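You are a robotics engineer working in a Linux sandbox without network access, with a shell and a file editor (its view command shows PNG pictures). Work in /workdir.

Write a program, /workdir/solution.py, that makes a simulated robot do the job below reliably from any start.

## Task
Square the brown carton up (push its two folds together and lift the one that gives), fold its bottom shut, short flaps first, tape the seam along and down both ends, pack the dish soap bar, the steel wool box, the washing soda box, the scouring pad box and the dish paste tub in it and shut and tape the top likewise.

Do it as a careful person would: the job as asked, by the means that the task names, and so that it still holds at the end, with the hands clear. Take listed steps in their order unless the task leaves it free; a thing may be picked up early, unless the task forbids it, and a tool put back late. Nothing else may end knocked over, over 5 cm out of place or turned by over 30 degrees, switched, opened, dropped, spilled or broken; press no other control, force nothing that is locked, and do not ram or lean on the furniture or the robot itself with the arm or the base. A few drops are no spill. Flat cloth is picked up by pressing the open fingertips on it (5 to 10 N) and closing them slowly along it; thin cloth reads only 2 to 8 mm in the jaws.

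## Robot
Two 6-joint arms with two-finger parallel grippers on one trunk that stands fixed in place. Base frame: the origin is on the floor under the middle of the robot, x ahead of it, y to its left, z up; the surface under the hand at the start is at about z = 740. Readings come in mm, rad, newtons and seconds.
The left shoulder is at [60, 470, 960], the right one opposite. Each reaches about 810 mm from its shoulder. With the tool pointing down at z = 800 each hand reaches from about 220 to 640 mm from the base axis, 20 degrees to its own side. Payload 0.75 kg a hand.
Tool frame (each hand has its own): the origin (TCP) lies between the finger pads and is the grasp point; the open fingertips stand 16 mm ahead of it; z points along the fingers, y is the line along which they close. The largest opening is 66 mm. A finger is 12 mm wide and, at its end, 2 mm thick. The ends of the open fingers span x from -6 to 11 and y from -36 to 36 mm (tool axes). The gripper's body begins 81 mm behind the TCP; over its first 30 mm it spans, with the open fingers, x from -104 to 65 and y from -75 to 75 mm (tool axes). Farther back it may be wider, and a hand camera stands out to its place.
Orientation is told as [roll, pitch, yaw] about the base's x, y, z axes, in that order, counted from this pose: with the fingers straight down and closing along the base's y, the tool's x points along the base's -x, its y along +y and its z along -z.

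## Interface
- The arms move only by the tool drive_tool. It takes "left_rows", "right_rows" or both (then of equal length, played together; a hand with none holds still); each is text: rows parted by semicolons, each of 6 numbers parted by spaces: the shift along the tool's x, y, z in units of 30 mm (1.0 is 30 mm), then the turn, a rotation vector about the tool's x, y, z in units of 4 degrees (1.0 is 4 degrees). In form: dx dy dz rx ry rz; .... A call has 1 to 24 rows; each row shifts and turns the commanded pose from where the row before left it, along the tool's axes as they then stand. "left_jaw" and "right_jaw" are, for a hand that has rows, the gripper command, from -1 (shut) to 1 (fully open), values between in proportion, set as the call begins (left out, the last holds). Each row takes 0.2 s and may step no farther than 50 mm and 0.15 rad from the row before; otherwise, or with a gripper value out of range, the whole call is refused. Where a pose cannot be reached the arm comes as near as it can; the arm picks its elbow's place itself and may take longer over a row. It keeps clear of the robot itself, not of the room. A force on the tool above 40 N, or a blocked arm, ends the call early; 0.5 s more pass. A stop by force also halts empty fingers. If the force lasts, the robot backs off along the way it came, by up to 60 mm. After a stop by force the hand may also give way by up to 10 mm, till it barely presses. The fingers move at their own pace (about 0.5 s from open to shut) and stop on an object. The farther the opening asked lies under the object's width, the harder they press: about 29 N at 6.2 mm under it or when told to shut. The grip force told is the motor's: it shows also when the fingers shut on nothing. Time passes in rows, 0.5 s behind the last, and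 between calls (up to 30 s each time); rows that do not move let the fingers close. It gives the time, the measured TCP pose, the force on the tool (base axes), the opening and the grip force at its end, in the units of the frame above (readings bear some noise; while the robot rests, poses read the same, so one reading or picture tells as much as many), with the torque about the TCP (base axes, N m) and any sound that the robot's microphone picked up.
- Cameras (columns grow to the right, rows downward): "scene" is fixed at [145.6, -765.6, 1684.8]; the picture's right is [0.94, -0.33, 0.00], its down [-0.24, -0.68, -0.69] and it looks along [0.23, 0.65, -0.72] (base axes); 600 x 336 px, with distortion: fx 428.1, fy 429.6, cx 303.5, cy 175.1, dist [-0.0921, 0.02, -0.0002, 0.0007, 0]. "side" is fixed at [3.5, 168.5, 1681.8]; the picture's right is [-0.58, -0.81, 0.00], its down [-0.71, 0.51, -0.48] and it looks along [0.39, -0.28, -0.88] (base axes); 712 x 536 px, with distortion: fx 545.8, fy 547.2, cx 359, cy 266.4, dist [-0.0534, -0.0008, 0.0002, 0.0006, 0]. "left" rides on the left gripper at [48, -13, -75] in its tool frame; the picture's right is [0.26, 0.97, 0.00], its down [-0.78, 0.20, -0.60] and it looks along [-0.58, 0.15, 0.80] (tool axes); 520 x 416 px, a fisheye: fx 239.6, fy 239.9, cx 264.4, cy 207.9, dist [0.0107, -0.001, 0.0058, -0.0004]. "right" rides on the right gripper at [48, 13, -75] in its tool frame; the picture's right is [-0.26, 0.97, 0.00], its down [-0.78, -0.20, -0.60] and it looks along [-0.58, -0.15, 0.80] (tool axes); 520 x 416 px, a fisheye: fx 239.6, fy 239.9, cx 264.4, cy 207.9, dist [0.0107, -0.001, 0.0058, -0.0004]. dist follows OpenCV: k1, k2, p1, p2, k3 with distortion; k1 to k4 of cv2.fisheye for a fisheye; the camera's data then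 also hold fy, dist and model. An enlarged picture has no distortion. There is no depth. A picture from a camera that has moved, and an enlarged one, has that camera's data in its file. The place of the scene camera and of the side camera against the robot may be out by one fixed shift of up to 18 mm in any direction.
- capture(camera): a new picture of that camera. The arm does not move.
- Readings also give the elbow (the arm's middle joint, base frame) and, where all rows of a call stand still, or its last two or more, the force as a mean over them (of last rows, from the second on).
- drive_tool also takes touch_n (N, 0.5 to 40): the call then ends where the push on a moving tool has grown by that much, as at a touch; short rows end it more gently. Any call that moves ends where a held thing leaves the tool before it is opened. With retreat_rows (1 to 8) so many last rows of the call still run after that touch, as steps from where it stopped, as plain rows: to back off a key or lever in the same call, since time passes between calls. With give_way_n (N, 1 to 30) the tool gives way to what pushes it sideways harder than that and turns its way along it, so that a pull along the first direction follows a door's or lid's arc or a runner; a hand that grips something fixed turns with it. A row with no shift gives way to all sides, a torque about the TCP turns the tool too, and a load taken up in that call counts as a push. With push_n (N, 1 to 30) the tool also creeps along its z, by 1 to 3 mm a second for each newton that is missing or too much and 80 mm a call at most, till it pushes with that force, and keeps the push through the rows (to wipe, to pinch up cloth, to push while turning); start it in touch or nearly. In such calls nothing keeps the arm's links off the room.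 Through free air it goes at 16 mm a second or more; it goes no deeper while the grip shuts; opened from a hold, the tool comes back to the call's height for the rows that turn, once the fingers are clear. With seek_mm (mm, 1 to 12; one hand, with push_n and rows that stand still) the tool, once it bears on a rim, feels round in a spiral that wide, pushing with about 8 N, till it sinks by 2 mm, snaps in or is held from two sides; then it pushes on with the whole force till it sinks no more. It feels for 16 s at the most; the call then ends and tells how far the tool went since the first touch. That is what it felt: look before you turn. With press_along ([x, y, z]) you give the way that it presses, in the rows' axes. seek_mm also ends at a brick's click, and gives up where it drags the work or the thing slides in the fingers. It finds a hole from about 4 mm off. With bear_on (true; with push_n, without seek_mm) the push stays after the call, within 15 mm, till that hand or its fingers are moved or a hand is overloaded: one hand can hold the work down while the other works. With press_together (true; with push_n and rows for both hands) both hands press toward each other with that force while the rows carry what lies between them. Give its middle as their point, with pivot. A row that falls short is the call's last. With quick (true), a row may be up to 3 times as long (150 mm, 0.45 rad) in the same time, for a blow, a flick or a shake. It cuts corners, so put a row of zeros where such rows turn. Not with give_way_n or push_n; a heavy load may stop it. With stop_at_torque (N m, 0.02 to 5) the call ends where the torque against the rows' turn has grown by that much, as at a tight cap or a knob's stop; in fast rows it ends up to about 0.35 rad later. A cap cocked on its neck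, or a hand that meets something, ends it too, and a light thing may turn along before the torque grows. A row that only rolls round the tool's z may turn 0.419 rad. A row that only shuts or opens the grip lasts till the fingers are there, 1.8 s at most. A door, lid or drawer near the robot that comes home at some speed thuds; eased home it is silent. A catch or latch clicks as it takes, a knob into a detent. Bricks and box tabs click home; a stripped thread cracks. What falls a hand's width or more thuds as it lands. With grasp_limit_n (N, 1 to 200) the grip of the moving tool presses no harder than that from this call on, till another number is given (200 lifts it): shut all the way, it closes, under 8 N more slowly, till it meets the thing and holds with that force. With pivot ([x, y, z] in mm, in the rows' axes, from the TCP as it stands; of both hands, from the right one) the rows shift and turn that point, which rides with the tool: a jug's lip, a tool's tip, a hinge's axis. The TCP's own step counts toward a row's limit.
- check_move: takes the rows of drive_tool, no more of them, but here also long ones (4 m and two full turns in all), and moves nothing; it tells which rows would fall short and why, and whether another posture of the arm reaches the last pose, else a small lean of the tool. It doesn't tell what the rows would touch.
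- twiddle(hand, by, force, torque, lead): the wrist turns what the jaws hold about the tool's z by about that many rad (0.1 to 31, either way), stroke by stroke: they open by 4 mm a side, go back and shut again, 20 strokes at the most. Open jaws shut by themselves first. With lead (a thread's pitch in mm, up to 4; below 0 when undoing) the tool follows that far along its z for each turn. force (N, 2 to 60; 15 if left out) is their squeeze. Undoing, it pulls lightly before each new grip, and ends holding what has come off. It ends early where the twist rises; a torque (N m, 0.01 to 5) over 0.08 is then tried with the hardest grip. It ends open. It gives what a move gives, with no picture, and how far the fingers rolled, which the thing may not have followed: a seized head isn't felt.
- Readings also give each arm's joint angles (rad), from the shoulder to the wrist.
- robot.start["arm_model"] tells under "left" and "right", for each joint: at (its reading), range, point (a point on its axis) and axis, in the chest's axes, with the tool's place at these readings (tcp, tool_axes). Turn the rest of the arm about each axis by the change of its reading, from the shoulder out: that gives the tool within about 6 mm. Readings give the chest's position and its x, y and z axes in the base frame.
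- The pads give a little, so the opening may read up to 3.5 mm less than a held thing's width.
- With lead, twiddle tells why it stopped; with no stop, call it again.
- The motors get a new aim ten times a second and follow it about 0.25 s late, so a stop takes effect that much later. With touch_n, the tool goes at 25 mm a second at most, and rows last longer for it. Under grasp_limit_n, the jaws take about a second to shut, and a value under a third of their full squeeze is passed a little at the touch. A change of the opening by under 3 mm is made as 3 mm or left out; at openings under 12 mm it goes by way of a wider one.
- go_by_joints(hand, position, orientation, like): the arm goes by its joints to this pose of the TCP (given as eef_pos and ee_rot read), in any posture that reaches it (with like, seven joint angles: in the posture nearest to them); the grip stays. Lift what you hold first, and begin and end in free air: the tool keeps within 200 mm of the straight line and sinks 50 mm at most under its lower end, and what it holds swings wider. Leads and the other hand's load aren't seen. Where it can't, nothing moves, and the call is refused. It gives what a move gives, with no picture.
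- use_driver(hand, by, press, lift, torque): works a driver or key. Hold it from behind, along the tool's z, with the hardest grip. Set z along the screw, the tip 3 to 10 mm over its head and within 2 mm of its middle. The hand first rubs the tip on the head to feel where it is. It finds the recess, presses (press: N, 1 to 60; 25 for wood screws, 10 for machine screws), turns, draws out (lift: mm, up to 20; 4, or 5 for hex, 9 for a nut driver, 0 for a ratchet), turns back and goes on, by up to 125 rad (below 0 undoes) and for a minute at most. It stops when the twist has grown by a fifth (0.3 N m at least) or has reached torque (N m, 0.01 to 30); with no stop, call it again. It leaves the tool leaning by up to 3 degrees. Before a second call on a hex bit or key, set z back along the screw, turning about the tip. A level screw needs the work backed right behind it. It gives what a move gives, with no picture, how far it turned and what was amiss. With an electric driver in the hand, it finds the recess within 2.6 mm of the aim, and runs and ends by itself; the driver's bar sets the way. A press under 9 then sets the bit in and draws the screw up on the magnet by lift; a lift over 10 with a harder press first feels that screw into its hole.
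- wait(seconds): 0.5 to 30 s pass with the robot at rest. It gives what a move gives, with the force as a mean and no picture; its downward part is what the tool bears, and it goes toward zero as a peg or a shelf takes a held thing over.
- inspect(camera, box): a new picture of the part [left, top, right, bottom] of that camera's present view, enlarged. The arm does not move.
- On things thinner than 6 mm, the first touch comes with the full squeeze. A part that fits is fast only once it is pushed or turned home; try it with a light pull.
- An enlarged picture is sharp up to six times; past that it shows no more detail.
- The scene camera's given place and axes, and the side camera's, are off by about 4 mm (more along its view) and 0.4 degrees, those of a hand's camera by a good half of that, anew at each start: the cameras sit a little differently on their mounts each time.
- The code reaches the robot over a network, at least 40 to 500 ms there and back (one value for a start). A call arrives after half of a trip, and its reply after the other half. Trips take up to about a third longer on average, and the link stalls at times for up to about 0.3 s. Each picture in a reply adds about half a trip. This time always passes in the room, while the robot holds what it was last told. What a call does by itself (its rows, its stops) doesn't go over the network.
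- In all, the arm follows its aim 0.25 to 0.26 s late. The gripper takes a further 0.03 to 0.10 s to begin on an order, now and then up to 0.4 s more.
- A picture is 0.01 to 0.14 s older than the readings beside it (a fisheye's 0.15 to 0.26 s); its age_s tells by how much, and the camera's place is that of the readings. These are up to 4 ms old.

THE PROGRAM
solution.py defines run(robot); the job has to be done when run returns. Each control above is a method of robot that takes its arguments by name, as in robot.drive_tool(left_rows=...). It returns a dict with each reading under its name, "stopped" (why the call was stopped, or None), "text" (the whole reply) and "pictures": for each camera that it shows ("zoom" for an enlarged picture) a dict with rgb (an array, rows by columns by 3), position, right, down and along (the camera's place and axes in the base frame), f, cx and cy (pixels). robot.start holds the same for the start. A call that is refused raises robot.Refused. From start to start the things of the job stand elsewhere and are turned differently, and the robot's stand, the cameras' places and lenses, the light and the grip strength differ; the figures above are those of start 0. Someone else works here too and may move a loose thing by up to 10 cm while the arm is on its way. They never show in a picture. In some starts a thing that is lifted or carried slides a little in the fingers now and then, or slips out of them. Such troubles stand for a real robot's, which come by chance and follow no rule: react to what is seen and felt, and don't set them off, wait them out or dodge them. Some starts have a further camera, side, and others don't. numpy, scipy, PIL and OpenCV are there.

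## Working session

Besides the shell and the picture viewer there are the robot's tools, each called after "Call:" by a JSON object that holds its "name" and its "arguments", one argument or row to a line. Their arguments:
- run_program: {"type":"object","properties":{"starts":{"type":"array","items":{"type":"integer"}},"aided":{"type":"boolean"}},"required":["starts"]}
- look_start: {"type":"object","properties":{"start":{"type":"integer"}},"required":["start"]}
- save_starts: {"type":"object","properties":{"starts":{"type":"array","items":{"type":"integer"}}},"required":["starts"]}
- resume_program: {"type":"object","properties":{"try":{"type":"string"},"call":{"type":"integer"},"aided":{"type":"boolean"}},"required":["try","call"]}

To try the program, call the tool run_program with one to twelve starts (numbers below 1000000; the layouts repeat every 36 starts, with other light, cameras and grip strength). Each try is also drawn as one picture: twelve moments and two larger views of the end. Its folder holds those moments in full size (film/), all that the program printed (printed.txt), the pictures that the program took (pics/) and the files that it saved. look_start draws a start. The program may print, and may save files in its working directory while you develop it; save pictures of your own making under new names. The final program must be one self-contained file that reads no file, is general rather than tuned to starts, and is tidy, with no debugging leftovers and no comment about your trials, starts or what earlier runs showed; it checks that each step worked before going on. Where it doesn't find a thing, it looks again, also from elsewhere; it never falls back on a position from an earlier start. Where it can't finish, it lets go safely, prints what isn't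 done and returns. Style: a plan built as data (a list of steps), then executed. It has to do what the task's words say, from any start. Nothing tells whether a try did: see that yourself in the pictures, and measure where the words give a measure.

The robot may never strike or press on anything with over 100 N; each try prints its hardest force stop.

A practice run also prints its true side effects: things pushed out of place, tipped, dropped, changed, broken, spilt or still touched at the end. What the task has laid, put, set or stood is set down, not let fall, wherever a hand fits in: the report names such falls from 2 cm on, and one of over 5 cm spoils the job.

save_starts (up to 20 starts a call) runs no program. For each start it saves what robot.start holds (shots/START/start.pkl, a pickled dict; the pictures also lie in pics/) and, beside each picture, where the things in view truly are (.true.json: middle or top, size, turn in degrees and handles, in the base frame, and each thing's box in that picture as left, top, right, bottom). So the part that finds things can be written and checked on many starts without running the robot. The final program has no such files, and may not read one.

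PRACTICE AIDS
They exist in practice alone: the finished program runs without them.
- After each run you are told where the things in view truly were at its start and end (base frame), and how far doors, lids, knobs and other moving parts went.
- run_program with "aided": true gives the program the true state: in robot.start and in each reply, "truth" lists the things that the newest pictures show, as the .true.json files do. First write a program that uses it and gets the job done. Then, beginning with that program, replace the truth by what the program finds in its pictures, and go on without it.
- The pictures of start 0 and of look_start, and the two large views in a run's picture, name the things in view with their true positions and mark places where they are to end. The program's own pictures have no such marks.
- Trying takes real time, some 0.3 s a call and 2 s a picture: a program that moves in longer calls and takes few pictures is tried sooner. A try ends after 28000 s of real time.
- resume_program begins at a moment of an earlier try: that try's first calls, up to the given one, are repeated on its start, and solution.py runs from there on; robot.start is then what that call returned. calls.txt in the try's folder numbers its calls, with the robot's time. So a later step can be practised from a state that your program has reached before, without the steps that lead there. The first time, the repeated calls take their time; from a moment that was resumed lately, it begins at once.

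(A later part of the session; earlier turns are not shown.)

```bash
cd /workdir && cat src/n_gun.py src/o_pack.py
```

```text
# ---------------------------------------------------------------- the tape gun

END_GRIP, MID_GRIP = -165, -113                        # places along the handle


def on_handle(gun, s, dip, lift=0):
    return way(gun.at(s, HANDLE_SIDE, 768 + lift), pointing(gun.yaw, dip))


def see_gun(job, guess, hand="right"):
    job.gun = job.eyes.gun(guess, hand, job.hinge + 110 if job.hinge else 860)


def drag(rig, hand, touch, slide, R, newtons):
    """Press a fingertip on a thing's top and slide the thing over the table."""
    back = 110 * Z - 60 * unit(at_height(R[:, 2], 0))
    rig.go(hand, way(touch + back, R), way(touch + 25 * Z, R), jaw=0)
    rig.settle(hand)
    rig.go(hand, way(touch + 3 * Z, R), way(touch - 2 * Z, R, -newtons * Z), step=6, hold=1)
    rig.go(hand, way(touch - 2 * Z + slide, R, newtons * (0.5 * unit(slide) - Z)), step=6, hold=1)
    rig.go(hand, way(touch + slide + 20 * Z, R), way(touch + slide + back, R), step=20)


def drag_gun(job, goal):
    """The left hand drags the gun by its hub, if it reaches that far."""
    arm, slide = job.rig.arms["left"], goal.centre - job.gun.centre
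    offset = max((at_height(gun.centre - arm.shoulder, 0) for gun in (job.gun, goal)), key=np.linalg.norm)
    touch = job.gun.at(0, 0, 797) - unit(offset) * np.clip(np.linalg.norm(offset) - 730, 0, 28)
    R = on_edge(bearing(offset), 46)
    if not all(arm.reaches(way(place, R), 588) for place in (touch, touch + slide)):
        return False
    job.rig.park("right")
    drag(job.rig, "left", touch, slide, R, 7)
    see_gun(job, goal, "left")
    job.rig.park("left")
    return True


def draw_gun_nearer(job):
    """Where the right hand cannot get round the handle, the left drags the gun toward it."""
    def beyond(gun):
        return np.hypot(*(gun.at(HANDLE_END, HANDLE_SIDE, 0) - job.rig.arms["right"].shoulder)[:2]) - 705

    for _ in range(3):
        goal = job.gun
        while beyond(goal) > 0:
            goal = Spot(goal.centre - (vec(4, 1, 0) if goal.centre[0] > 610 else 4 * Y), goal.yaw)
        if beyond(job.gun) < 15 or not drag_gun(job, goal):
            return


def swing_handle(job, yaw):
    """Hook a finger round the end of the handle and swing the gun about its roll."""
    rig, gun, side = job.rig, job.gun, np.sign(job.gun.yaw - yaw)

    def hooked(angle, slack=0, lift=0):
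        corner = Spot(gun.centre, angle).at(HANDLE_END, HANDLE_SIDE - 10 * side, 772 + lift)
        for ease in np.linspace(0, 1, 11):
            azimuth, dip = min(angle, 62) - 24 * ease, 48 - 16 * ease
            if side < 0:
                azimuth = min(angle, 70) - 20 * ease
            waypoint = way(corner + 12 * heading(azimuth if side > 0 else angle) + side * (31 - slack) * heading(azimuth + 90),
                           pointing(azimuth, dip))
            if rig.arms["right"].reaches(waypoint, 572 + 16 * ease):
                break
        return waypoint

    rig.go("right", shifted(hooked(gun.yaw, 10), vec(-40, -40, 110)), hooked(gun.yaw, 10, 35), jaw=66)
    rig.settle("right")
    rig.go("right", hooked(gun.yaw, 10), step=10)
    rig.go("right", *[hooked(angle) for angle in np.linspace(gun.yaw, yaw, 6)], step=8, hold=1)
    job.note("swung", at=gun.at(-60, 0, 780))
    rig.go("right", hooked(yaw, 15), shifted(hooked(yaw, 15), vec(-25, -25, 90)), step=20)
    see_gun(job, Spot(gun.centre, yaw))


def take_handle(job, s, dip):
    rig, gun = job.rig, job.gun
    rig.go("right", shifted(on_handle(gun, s, dip), 130 * Z - 50 * gun.along), on_handle(gun, s, dip, 35), jaw=56)
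    rig.settle("right")
    rig.go("right", on_handle(gun, s, dip), step=10)
    rig.settle("right")
    rig.grip("right", 0)
    job.note("gripped", at=gun.at(-60, 0, 780))


def let_handle_go(job):
    p, R, _ = job.rig.aim("right")
    job.rig.go("right", (p, R, NO_PUSH), jaw=56, hold=2)
    job.rig.go("right", (p + 45 * Z - 15 * R[:, 2], R, NO_PUSH), (p + 120 * Z - 60 * R[:, 2], R, NO_PUSH), step=20)


def handle_dip(job, gun, s):
    """The steepest dip at which the right hand reaches that place on the handle, if any."""
    return next((dip for dip in range(48, 35, -2) if job.rig.arms["right"].reaches(on_handle(gun, s, dip), 580)), None)


def slide_gun(job, goal):
    """Take the gun by the end of its handle and slide it over the table."""
    start = job.gun
    take_handle(job, END_GRIP, handle_dip(job, start, END_GRIP))
    stages = [start.toward(goal, share) for share in np.linspace(0.25, 1, 4)]
    job.rig.go("right", *[on_handle(gun, END_GRIP, handle_dip(job, gun, END_GRIP) or 36, 2) for gun in stages],
               step=8, spin=3, hold=1)
    let_handle_go(job)
    see_gun(job, goal)


def lay_gun_ready(job):
    """Bring the gun to lie so that the right hand can take the middle of its handle."""
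    arm = job.rig.arms["right"]
    see_gun(job, job.gun)
    for _ in range(6):
        gun = job.gun
        if gun.yaw < 72 and arm.reaches(on_handle(gun, MID_GRIP, 47), 562):
            return
        if gun.yaw < 72 and handle_dip(job, gun, END_GRIP):
            while not arm.reaches(on_handle(gun, MID_GRIP, 47), 550):
                gun = Spot(gun.at(-4, 0, 0), gun.yaw)
            slide_gun(job, gun)
        else:
            swing_handle(job, min(62, gun.yaw - 8))
    raise Trouble("the tape gun could not be brought within reach")


def make_gun_ready(job):
    lay_gun_ready(job)
    job.rig.park()


def take_gun(job):
    """Lift the gun by its handle and let it swing plumb between the fingers."""
    rig = job.rig
    lay_gun_ready(job)
    take_handle(job, MID_GRIP, 47)
    gun, hanging = job.gun, job.lane().at(215, -90, 1075)
    pivot = gun.local(rig.tip("right", TIP - 3 * Z))
    rig.go("right", *[way(gun.at(MID_GRIP - back, HANDLE_SIDE, z), pointing(gun.yaw, dip), carried * Z)
                      for back, z, dip, carried in ((12, 790, 47, 3), (45, 880, 46, 3), (85, 1000, 42, 5), (105, 1050, 38, 5))],
           way(hanging, pointing(job.box.yaw - 90, 28 if job.hinge == ON_FLAPS else 35), 5 * Z), step=10, spin=3, hold=3)
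    rig.grip("right", 0, grasp_limit_n=14)
    hold_lid(job, 72)
    rig.grip("right", 0, grasp_limit_n=200)
    R = rig.pose("right")[1]
    down = unit(R.T @ -Z * [1, 0, 1])
    axes = np.c_[down, Y, np.cross(down, Y)]
    job.held = job.eyes.held_gun(TIP - 3 * Z - axes @ vec(pivot[0], HANDLE_SIDE, pivot[2]), axes)
    job.note("plumb", at=hanging - 100 * Z)


def rolling(job, s, z, lean, forward=0, up=0, t=0):
    """A waypoint with the held gun's roller on the lane, the handle leaning forward and the roller pushing so."""
    lane, (origin, axes) = job.lane(), job.held
    along = -Z * cos(lean) - lane.along * sin(lean)
    R = np.c_[along, np.cross(lane.across, along), lane.across] @ axes.T
    p, R, push = way(lane.at(s, t, job.hinge + z), R, forward * lane.along + (up + 1) * Z, origin + axes @ ROLLER)
    return p, R, push + wrench(R, origin + axes @ GUN_WEIGHT_AT, 5 * Z)


def tape_seam(job):
    """Roll the gun up the near end wall, along the seam and down the far end wall, and tear the tape off."""
    rig = job.rig

    def roll(*stages, step=5):
        """Tells how many rips of unrolling tape were heard."""
        rig.sounds = ""
        rig.go("right", *[rolling(job, *stage) for stage in stages], step=step, spin=3, hold=2)
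        job.note("roll %d %d" % stages[-1][:2], at=job.lane().at(stages[-1][0], 0, job.hinge + 50), size=400)
        return rig.sounds.count("rip")

    def along_wall(end, lean, first, last):
        for newtons in (6, 8, 10):
            pressed = end * (120 - 2 * newtons)
            rips = roll((end * 132, first, lean), (end * 120, first, lean), (pressed, first, lean, -end * newtons), step=7)
            if rips + roll((pressed, last, lean, -end * newtons, -2 * end)):
                return

    roll((150, 35, 15, 0, 0, -70), (-40, 35, 22, 0, 0, -60), (-140, 25, 25), step=15)
    along_wall(-1, 25, -58, -15)
    roll((-112, 0, 25, 4, 2), (-110, 11, 25, 2), (-98, 15, 23, 2, -4), (-85, 14, 20, 2, -7), step=4)
    roll((-30, 14, 12, 2, -7))
    rig.go("left", on_lid(job, 55, -9, 12), on_lid(job, 45, 48, 12), on_lid(job, 45, 50, 2, HOLD_DOWN), step=10, hold=1)
    roll((30, 14, 25, 2, -7), (85, 14, 40, 2, -7), (108, 14, 45, 2, -5), step=6)
    roll((132, 12, 62))
    along_wall(1, 82, -10, -58)
    roll((150, -50, 55), (215, -20, 20), step=8)
    rig.go("left", on_lid(job, 45, 50, 20), on_lid(job, 20, 110, 90), step=20)
    rig.park("left")
    job.flaps = SHUT


def lay_gun_down(job):
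    """Stand the gun on its roller and let it lean over till it lies where it was taken."""
    rig, gun = job.rig, job.gun
    origin, axes = job.held
    length = np.linalg.norm((origin + axes @ ROLLER - TIP) * [1, 0, 1])
    hang = np.degrees(np.arctan2(axes[2, 0], axes[0, 0]))

    def lowering(ahead, height, dip, carried):
        return way(gun.at(MID_GRIP + ahead, HANDLE_SIDE, height), pointing(gun.yaw, dip), carried * Z)

    def propped(tilt):
        return TABLE + 10 + length * cos(tilt) + 25 * sin(tilt)

    rig.go("right", lowering(-20, TABLE + length + 70, hang, 5), lowering(35, TABLE + length + 45, hang - 22, 5), step=12, spin=3)
    job.note("tilted", at=gun.at(-20, 0, 850))
    rig.go("right", lowering(45, propped(24), hang - 20, 4), step=6, spin=3, hold=1)
    job.note("standing", at=gun.at(-20, 0, 850))
    rig.go("right", lowering(0, propped(42), 10, 3), step=6, spin=3, hold=1)
    job.note("leaning", at=gun.at(-20, 0, 850))
    rig.go("right", lowering(0, 850, 28, 3), lowering(0, 800, 42, 3), lowering(0, 768, 47, 1), step=7, spin=3, hold=2)
    job.note("lying", at=gun.at(-20, 0, 800))
    let_handle_go(job)
    job.held = None
    see_gun(job, gun)


def check_tape(job):
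    job.see_box(job.box, SHUT)
    views = job.eyes.from_aside(HANDS) + job.eyes.look("right", job.box.at(-60, 0, job.hinge), ((-45, 48, 280),), job.hinge + 60)
    job.rig.park()
    job.eyes.tape_on(views, job.box, job.hinge)


def put_gun_back(job):
    """Slide and swing the lying gun back to where it was found."""
    home = job.gun_home
    for _ in range(3):
        gun = job.gun
        back = Spot(home.centre, gun.yaw)
        goal = next((gun.toward(back, share) for share in np.linspace(1, 0, 11)
                     if handle_dip(job, gun.toward(back, share), END_GRIP)), gun)
        if gun.yaw < 75 and not gun.near(goal, 15, 90):
            slide_gun(job, goal)
        if abs(job.gun.yaw - home.yaw) > 10:
            swing_handle(job, home.yaw)
        if not job.gun.near(home, 25, 90):
            drag_gun(job, Spot(home.centre, job.gun.yaw))
        if job.gun.near(home, 28, 14):
            return job.rig.park()
    raise Trouble("the tape gun is not quite back in its place")


# ---------------------------------------------------------------- the goods
# The hand fits into the carton only near its middle, leaning back, with its fingers closing along the seam.

FLOOR = TABLE + 2 * BOARD
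CARRY_HEIGHT = 962


def grip_point(good):
    """How far beyond the middle of a good, and how far below its top, the fingers take it."""
    return (0, 14) if good.is_round else (good.size[0] / 2 - 14, 10)


def taking(good, spot, azimuth, lift=0):
    ahead, down = grip_point(good)
    return way(at_height(spot.centre, TABLE + good.size[2] - down + lift) + ahead * heading(azimuth),
               pointing(azimuth, 70 if good.is_round else 58))


def in_box(box, s, t, z, dip):
    return way(box.at(s, -t, z), pointing(box.yaw - 90, dip))


def place_for_packing(job):
    """Turn the carton so that the right hand reaches into it over a long wall."""
    bring_box(job, job.beside_goods(180, 40, 0, max(330, job.eyes.table_near + 88)))


def pick(job, good):
    """Take one of the goods off the table, drawing it nearer first if need be."""
    rig, arm = job.rig, job.rig.arms["right"]
    for _ in range(6):
        others = solids(standing_carton(job.hinge, UPRIGHT), job.box) + solids(gun_bulk(), job.gun)
        others += [solid for other, spot in job.goods.items() if other is not good for solid in solids(other.shape(), spot)]
        spot = job.eyes.good(good, job.goods[good], others) if good in job.goods else None
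        if not spot:
            job.goods.update(job.eyes.goods([good], others, 960))
            continue
        job.goods[good] = spot
        outward = bearing(spot.centre - arm.shoulder)
        azimuth = outward if good.is_round else outward + wrap(spot.yaw - outward - 10, 180) + 10
        nearer = next(mm for mm in range(0, 400, 5) if arm.reaches(shifted(taking(good, spot, azimuth, 30), -mm * heading(outward)), 578))
        if nearer:
            slide, top = -(nearer + 15) * heading(outward), at_height(spot.centre, TABLE + good.size[2] + 2)
            drag(rig, "right", top, slide, on_edge(outward, 48), 4)
            job.goods[good] = Spot(spot.centre + slide, spot.yaw)
            continue
        back = -45 * heading(outward)
        rig.go("right", shifted(taking(good, spot, azimuth, 100), back), taking(good, spot, azimuth, 25), jaw=66)
        rig.settle("right")
        rig.go("right", taking(good, spot, azimuth), step=8)
        rig.settle("right")
        rig.grip("right", 0)
        job.note("taken", at=spot.at(0, 0, 800))
        if abs(rig.opening("right") - good.size[1] + 1.5) < 5:
            rig.go("right", taking(good, spot, azimuth, 45), shifted(taking(good, spot, azimuth, 120), back), step=15)
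            del job.goods[good]
            return
        rig.grip("right", 66)
        rig.go("right", shifted(taking(good, spot, azimuth, 100), back))
    raise Trouble(f"the {good.name} could not be picked up")


def pack(job, good, s, below=None, end=0):
    """Set one of the goods down at s along the seam, on the floor or on another, and push it to an end (1 left, -1 right)."""
    rig = job.rig
    pick(job, good)
    job.see_box(job.box, job.flaps, ["left"])
    box, top = job.box, FLOOR + good.size[2] + (below.size[2] if below else 0)
    z = top - grip_point(good)[1]
    t, dip, entry = (31, 73, 76) if good.is_round else (46, 61, 68)
    outside, inside = in_box(box, s, -130, CARRY_HEIGHT, dip), in_box(box, s, t - 28, CARRY_HEIGHT, dip)
    rig.go("right", outside, inside, step=22, spin=6)
    rig.go("right", in_box(box, s, t - 24, 915, dip + 2), in_box(box, s, t - 6, 885, entry - 2), step=15, spin=4)
    rig.settle("right")
    job.note("over box")
    rig.go("right", in_box(box, s, t - 4, 850, entry), in_box(box, s, t, z + 15, dip), in_box(box, s, t, z, dip), step=8, spin=3, hold=1)
    job.note("down")
    rig.grip("right", min(66, good.size[1] + 12))
    if end:
        behind, ahead = s - end * (good.size[1] / 2 + 10), end * (97 - good.size[1] - 37)
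        rig.go("right", in_box(box, s, t, top + 10, dip), step=10, hold=1)
        rig.go("right", in_box(box, behind, t, top + 10, dip), jaw=0, step=10, hold=2)
        rig.go("right", in_box(box, behind, t, z + 2, dip), step=8, hold=1)
        job.note("behind")
        for share in (0.33, 0.67, 1):
            rig.go("right", in_box(box, behind + share * (ahead - behind), t, z + 2, dip), jaw=66 * share, step=5)
        job.note("pushed")
        s = ahead - 5 * end
    rig.go("right", in_box(box, s, t, z + 25, dip), in_box(box, s, t - 4, 860, entry), step=12)
    rig.go("right", in_box(box, s, t - 24, 915, dip + 2), in_box(box, s, t - 50, 950, dip), outside)


def place_for_closing(job):
    job.see_box(job.box, job.flaps)
    bring_box(job, Spot(vec(375, 10), 90))
```

```bash
cd /workdir && cat src/d_shapes.py src/g_eyes.py
```

```text
# ---------------------------------------------------------------- shapes
# A shape is a list of convex prisms; a prism is an array of its two end rings of corners.

BOARD, FLAP = 3.5, 70
HINGE_HEIGHTS = (50.75, 47.25)                         # long and short flaps, from the carton's middle
UPRIGHT, SHUT = (0, 0, 0, 0), (90, 90, 90, 90)         # flap angles: far, left, near, right
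ON_FLAPS, ON_BOTTOM = TABLE + 172, TABLE + 102.75      # height of the upper long hinges of the standing carton
HALF_LENGTH, HALF_WIDTH, HALF_HEIGHT = 103.5, 73.5, 120.5   # outside, with the flaps out


def slab(corner, a, b, c):
    ring = corner + np.array([0 * a, a, a + b, b])
    return np.array([ring, ring + c])


def block(middle, size):
    return slab(middle - size / 2, *np.diag(size))


def drum(foot, radius, height):
    ring = foot + 1.006 * radius * np.array([heading(angle) for angle in range(0, 360, 15)])
    return np.array([ring, ring + height * Z])


def carton(fold, upper, lower):
    """Walls and flaps about the carton's middle, its axis along z; fold is the angle between the walls."""
    slant = 70 * heading(180 - fold)
    corners = [-100 * X - slant, 100 * X - slant, 100 * X + slant, -100 * X + slant]
    panels = []
    for k, (a, b) in enumerate(zip(corners, corners[1:] + corners[:1])):
        run, half = unit(b - a), HINGE_HEIGHTS[k % 2]
        out = vec(run[1], -run[0], 0)
        panels.append(slab(a - half * Z, b - a, 2 * half * Z, BOARD * out))
        for up, angle in ((Z, upper[k]), (-Z, lower[k])):
            face = out * cos(angle) + up * sin(angle)
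            panels.append(slab(a + 3 * run + half * up + BOARD / 2 * (out - face), b - a - 6 * run,
                               FLAP * (up * cos(angle) - out * sin(angle)), BOARD * face))
    return panels


def lying_carton(fold):
    return [panel[..., [0, 2, 1]] + (TABLE + BOARD + 70 * sin(fold)) * Z for panel in carton(fold, UPRIGHT, UPRIGHT)]


def standing_carton(hinge, upper):
    """The carton with its upper long hinges at that height: on its open flaps, or on a closed end."""
    lower = UPRIGHT if hinge == ON_FLAPS else SHUT
    return [panel + (hinge - HINGE_HEIGHTS[0]) * Z for panel in carton(90, upper, lower)]


# The gun's own axes are those of a Spot at the middle of its roll, headed toward its roller, as it lies on its side.
ROLLER, GUN_WEIGHT_AT = vec(107.6, -61, 769), vec(-17, -11, 769)
HANDLE_END, HANDLE_SIDE = -189, -25.5


def lying_gun():
    """The red parts of the tape gun."""
    return [drum(793.5 * Z, 37.3, 1), block(vec(-125, -26, 769), vec(127, 18.5, 35))]


def gun_bulk():
    """Roughly the room that the whole lying gun takes."""
    return [drum(TABLE * Z, 58, 58), block(vec(75, -30, 768), vec(100, 95, 56)), block(vec(-120, -26, 768), vec(146, 28, 48))]


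class Good:
    """One of the things to pack: its size, and the colours of its label's ground and ink."""

    def __init__(self, name, size, ground, ink, is_round=False):
        self.name, self.size, self.is_round = name, vec(*size), is_round
        self.ground, self.ink = vec(*ground), vec(*ink)

    def shape(self, foot=TABLE):
        if self.is_round:
            return [drum(foot * Z, self.size[0] / 2, self.size[2])]
        return [block((foot + self.size[2] / 2) * Z, self.size)]

    def label(self, s, t):
        """How far these points of its top lie outside the rim, and their colour: a line of text and a band."""
        half = self.size / 2
        outside = np.hypot(s, t) - half[0] if self.is_round else np.maximum(abs(s) - half[0], abs(t) - half[1])
        inked = np.where(t < -0.6 * half[1], 1, 0.65 * (abs(t / half[1] - 0.42) < 0.24) * (abs(s) < 0.86 * half[0]))
        return outside, self.ground + inked[..., None] * (self.ink - self.ground)


WHITE, GREEN, ORANGE = (220, 228, 226), (88, 155, 102), (228, 145, 60)
SOAP = Good("dish soap bar", (80, 50, 30), (225, 228, 105), GREEN)
WOOL = Good("steel wool box", (75, 50, 40), (90, 140, 215), WHITE)
SODA = Good("washing soda box", (70, 45, 36), (205, 85, 75), WHITE)
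PADS = Good("scouring pad box", (80, 50, 38), WHITE, GREEN)
TUB = Good("dish paste tub", (57, 57, 38), ORANGE, ORANGE, is_round=True)
GOODS = (SODA, TUB, PADS, WOOL, SOAP)                  # the easiest to tell first


def solids(shape, spot):
    return [spot.place(prism) for prism in shape]


def placed(shape, pose):
    return solids(shape, Spot(pose[:2], pose[2]))


def edge_points(shape, spacing):
    """Points along all edges of a shape, as pairs of corner numbers and the share of the way between them."""
    pairs, first = [], 0
    for prism in shape:
        count = prism.shape[1]
        ring, following = first + np.arange(count), first + (np.arange(count) + 1) % count
        pairs += [np.c_[ring, following], np.c_[ring, following] + count, np.c_[ring, ring + count]]
        first += 2 * count
    pairs, corners = np.concatenate(pairs), corners_of(shape)
    counts = np.round(np.linalg.norm(corners[pairs[:, 0]] - corners[pairs[:, 1]], axis=1) / spacing + 0.1).astype(int)
    return np.repeat(pairs, counts, axis=0), np.concatenate([(np.arange(n) + 0.5) / max(n, 1) for n in counts])[:, None]


def corners_of(shape):
    return np.concatenate([prism.reshape(-1, 3) for prism in shape])


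def between(corners, pairs, shares):
    return corners[pairs[:, 0]] * (1 - shares) + corners[pairs[:, 1]] * shares


def struck(shape, eye, points, depth=np.inf):
    """Which of the rays from the eye through the points meet the shape, before that multiple of their length."""
    hit = np.zeros(len(points), bool)
    for ring, other in shape:
        cap = np.cross(ring[1] - ring[0], ring[2] - ring[1])
        normals = np.vstack([np.cross(np.roll(ring, -1, axis=0) - ring, other - ring), cap, cap])
        anchors = np.vstack([ring, ring[0], other[0]])
        normals *= np.sign(((anchors - (ring + other).mean(0) / 2) * normals).sum(1))[:, None]
        slopes = (points - eye) @ normals.T + 1e-9
        reach = ((anchors - eye) * normals).sum(1) / slopes
        enter = np.where(slopes < 0, reach, 0).max(1)
        hit |= enter < np.minimum(np.where(slopes > 0, reach, np.inf).min(1), depth)
    return hit


def outline(shape, eye, spacing, hidden_by=()):
    """The edge points of a shape that stand against the background, and the way out from each."""
    pairs, shares = edge_points(shape, spacing)
    corners = corners_of(shape)
    out = np.cross(corners[pairs[:, 1]] - corners[pairs[:, 0]], between(corners, pairs, shares) - eye)
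    out /= np.linalg.norm(out, axis=1)[:, None]
    pairs, shares, out = np.r_[pairs, pairs], np.r_[shares, shares], np.r_[out, -out]
    for margin in (0.3, 3.5):
        free = ~struck(shape, eye, between(corners, pairs, shares) + margin * out)
        pairs, shares, out = pairs[free], shares[free], out[free]
    free = ~struck(hidden_by, eye, between(corners, pairs, shares), 1)
    return pairs[free], shares[free], out[free]


# ---------------------------------------------------------------- eyes
# A stance is where a camera looks from: azimuth off the arm's own line, dip, distance and roll.

ALL_ROUND = ((-38, 58, 360), (-10, 62, 340, 75), (0, 68, 380), (38, 58, 360), (0, 62, 340, -75), (0, 55, 240))
WORK_AREA, GUN_AREA, GOODS_AREA = vec(420, 40, 745), vec(660, 40, 770), vec(500, -200, 760)


class Eyes:
    """Finds things with the cameras on the hands."""

    def __init__(self, rig):
        self.rig = rig
        self.tints = {hand: [] for hand in HANDS}
        self.table_near = self.table_left = None

    def picture(self, hand):
        view = View(self.rig.arms[hand], self.rig.angles(hand), self.rig.call("capture", camera=hand)["pictures"][hand])
        tint, brightness = view.table_colour() or (None, 180)
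        if tint is not None:
            self.tints[hand].append(tint)
        view.balance(np.median(self.tints[hand] or [TABLE_TINT], axis=0), brightness)
        return view

    def look(self, hand, target, stances, above=860):
        """Pictures of the target from as near the stances as the arm allows, the fingers above that height."""
        arm, views = self.rig.arms[hand], []
        for azimuth, dip, distance, *roll in stances:
            for dipped in sorted(range(30, 80, 3), key=lambda other: abs(other - dip)):
                waypoint = looking(hand, target, bearing(target - arm.shoulder) + SIDES[hand] * azimuth, dipped,
                                   max(distance, (above + 100 - target[2]) / sin(dipped)), *roll)
                if arm.reaches(waypoint, 560):
                    self.rig.go(hand, waypoint, jaw=66, step=40, spin=8, hold=2)
                    views.append(self.picture(hand))
                    break
        return views

    def from_aside(self, hands):
        self.rig.park(*hands)
        return [self.picture(hand) for hand in hands]

    def survey(self):
        """Look at the flat carton and the gun from many sides, to learn how the arms truly stand. Gives both."""
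        arms = self.rig.arms
        for target in (WORK_AREA, WORK_AREA + 40 * X, WORK_AREA + 50 * Y):
            views = self.from_aside(HANDS)
            for hand in HANDS:
                views += self.look(hand, target, ALL_ROUND) + self.look(hand, GUN_AREA, ((25, 45, 250), (0, 50, 330)))
                self.rig.park(hand)
            flat = search(views[2:6:2], lying_carton(2), "card", vec(*target[:2], 90), 180, range(-45, 46, 9), 20)[0]
            (flat,), _ = calibrate(views, arms, [(lying_carton(2), "card", flat)], rough=True)
            gun = search(views, lying_gun(), "red", vec(*GUN_AREA[:2], 90), 220, (-20, -10, 0, 10, 20), 10)[0]
            poses, agreeing = calibrate(views, arms, [(lying_carton(2), "card", flat), (lying_gun(), "red", gun)], rough=False)
            self.table_left = table_edge(views, Y, np.arange(100, 480, 2.0), np.arange(290, 620, 10))
            self.table_near = -table_edge(views, -X, np.arange(-340, -180, 2.0), np.arange(-450, 150, 10))
            self.note("survey", views, flat, gun, poses, agreeing, self.table_near, self.table_left)
            if agreeing > 0.65:
                return [Spot(pose[:2], pose[2]) for pose in poses]
        raise Trouble("the flat carton and the tape gun were not found")

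    def fit(self, name, views, model, colours, guess, spreads, span, turns):
        """Fit a model to the views; its first three values are its pose. Gives nothing if it does not fit."""
        pose, step = guess[:3], max(7, span / 7)
        for reach, angles in ((span, turns), (1.5 * step, turns / 3)):
            pose = search(views, model(*guess[3:]), colours, pose, reach, np.linspace(-angles, angles, 7), step)[0]
            step = 5
        values, share, count = refine(views, lambda values: placed(model(*values[3:]), values[:3]), colours,
                                      np.r_[pose, guess[3:]], np.r_[20, 20, 10, spreads])
        self.note(name, views, values, share, count)
        return (Spot(values[:2], values[2]), values[3:]) if share > 0.65 and count > 40 else None

    def find(self, name, views, hands, above, model, colours, guess, variants=((),), spreads=()):
        """Find a thing near the guess in the views; failing that farther off, and then from elsewhere."""
        for stances in ((), ((20, 55, 330), (-25, 62, 340))):
            for hand in hands if stances else ():
                views = views[:len(views) * (hand != hands[0])] + self.look(hand, guess.at(0, 0, 790), stances, above)
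                self.rig.park(hand)
            for span, turns in ((35, 9), (130, 30)):
                for variant in variants:
                    found = self.fit(name, views, model, colours, vec(*guess.centre[:2], guess.yaw, *variant), spreads, span, turns)
                    if found:
                        return found
        raise Trouble(f"the {name} was not found")

    def flat_carton(self, guess):
        return self.find("flat carton", self.from_aside(HANDS), HANDS, 860, lambda: lying_carton(2), "card", guess)[0]

    def tube(self, guess, folds):
        """The lying carton, and the angle between its walls, which is expected near one of the folds."""
        spot, (fold,) = self.find("lying carton", self.from_aside(HANDS), HANDS, 950, lying_carton, "card", guess,
                                  [[fold] for fold in folds], [15])
        return spot, fold

    def standing(self, guess, hinge, flaps, hands=HANDS):
        """The standing carton, and the angles of its upper flaps."""
        return self.find("standing carton", self.from_aside(hands), hands, hinge + 115,
                         lambda *angles: standing_carton(hinge, angles), "card", guess, [flaps], [10] * 4)

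    def tape_on(self, views, box, hinge):
        """The shares of the left end, the seam and the right end that show tape, which is more orange than the card beside it."""
        faces = [(side * box.along, [box.at(side * HALF_LENGTH, 0, hinge - down) for down in (12, 28, 44)]) for side in (1, -1)]
        faces.insert(1, (Z, [box.at(s, 0, hinge + BOARD) for s in range(-90, 91, 20)]))
        shares = []
        for normal, points in faces:
            rows = np.array(points)[:, None] + np.outer([0, -45, 45], box.across)
            tints = [view.shades_at(rows) @ vec(1, -1, 0) for view in views if unit(view.eye - points[1]) @ normal > 0.3]
            contrast = np.ma.masked_invalid([tint[:, 0] - np.fmin(tint[:, 1], tint[:, 2]) for tint in tints] + [np.nan * rows[:, 0, 0]])
            shares.append(np.mean(np.ma.median(contrast, axis=0).filled(0) > 0.3))
            self.note("tape", views, contrast.filled(-9))
        return shares

    def gun(self, guess, hand, above):
        views = self.look(hand, guess.at(-50, 0, 775), ((-10, 55, 300),), above)
        return self.find("tape gun", views, [hand], above, lying_gun, "red", guess)[0]

    def held_gun(self, origin, axes):
        """How the gun sits in the right hand, from a guess: a point of the gun is at origin + axes @ point."""
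        views = [self.picture(hand) for hand in HANDS]
        p, R = self.rig.pose("right")

        def seated(values):
            spin = rot_exp(values[:3])
            return TIP + spin @ (origin - TIP) + values[3:], spin @ axes

        def model(values):
            at, turned = seated(values)
            return [p + (at + prism @ turned.T) @ R.T for prism in lying_gun()]

        fits = [refine(views, model, "red", vec(0, swing, 0, 0, 0, 0), vec(0.03, 0.15, 0.03, 8, 2, 8))
                for swing in (0, -0.08, 0.08, -0.2, 0.2)]
        values, share, count = max(fits, key=lambda fit: fit[2])
        self.note("held gun", views, values, share, count, p + R @ (seated(values)[0] + seated(values)[1] @ ROLLER))
        return seated(values)

    def goods(self, wanted, others, above=860):
        """Where the wanted goods lie, among the other solids."""
        found = {}
        for stances in (((0, 70, 300), (-40, 55, 280)), ((30, 60, 280), (-15, 50, 250))):
            views = sum((self.look("right", GOODS_AREA + x * X, stances, above) for x in (-130, 120)), [])
            for good in wanted:
                if good not in found:
                    known = [solid for other, pose in found.items() for solid in placed(other.shape(), pose)]
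                    pose, score = spot_good(views, good, GOODS_AREA, 280, others + known)
                    self.note(good.name, views, pose, score)
                    if score > 0.58:
                        found[good] = pose
            if len(found) == len(wanted):
                break
        return {good: Spot(pose[:2], pose[2]) for good, pose in found.items()}

    def good(self, good, guess, others):
        """Look closely at one of the goods; gives nothing if it is not near the guess."""
        views = []
        for stance in ((-25, 58, 220), (-50, 50, 260), (10, 60, 260)):
            views += self.look("right", guess.at(0, 0, 770), [stance], 880)
            for span in (30, 120) if views else ():
                pose, score = spot_good(views, good, guess.centre, span, others)
                self.note(good.name, views, pose, score)
                if score > 0.58:
                    return Spot(pose[:2], pose[2])

    def note(self, tag, views, *facts):
        pass
```

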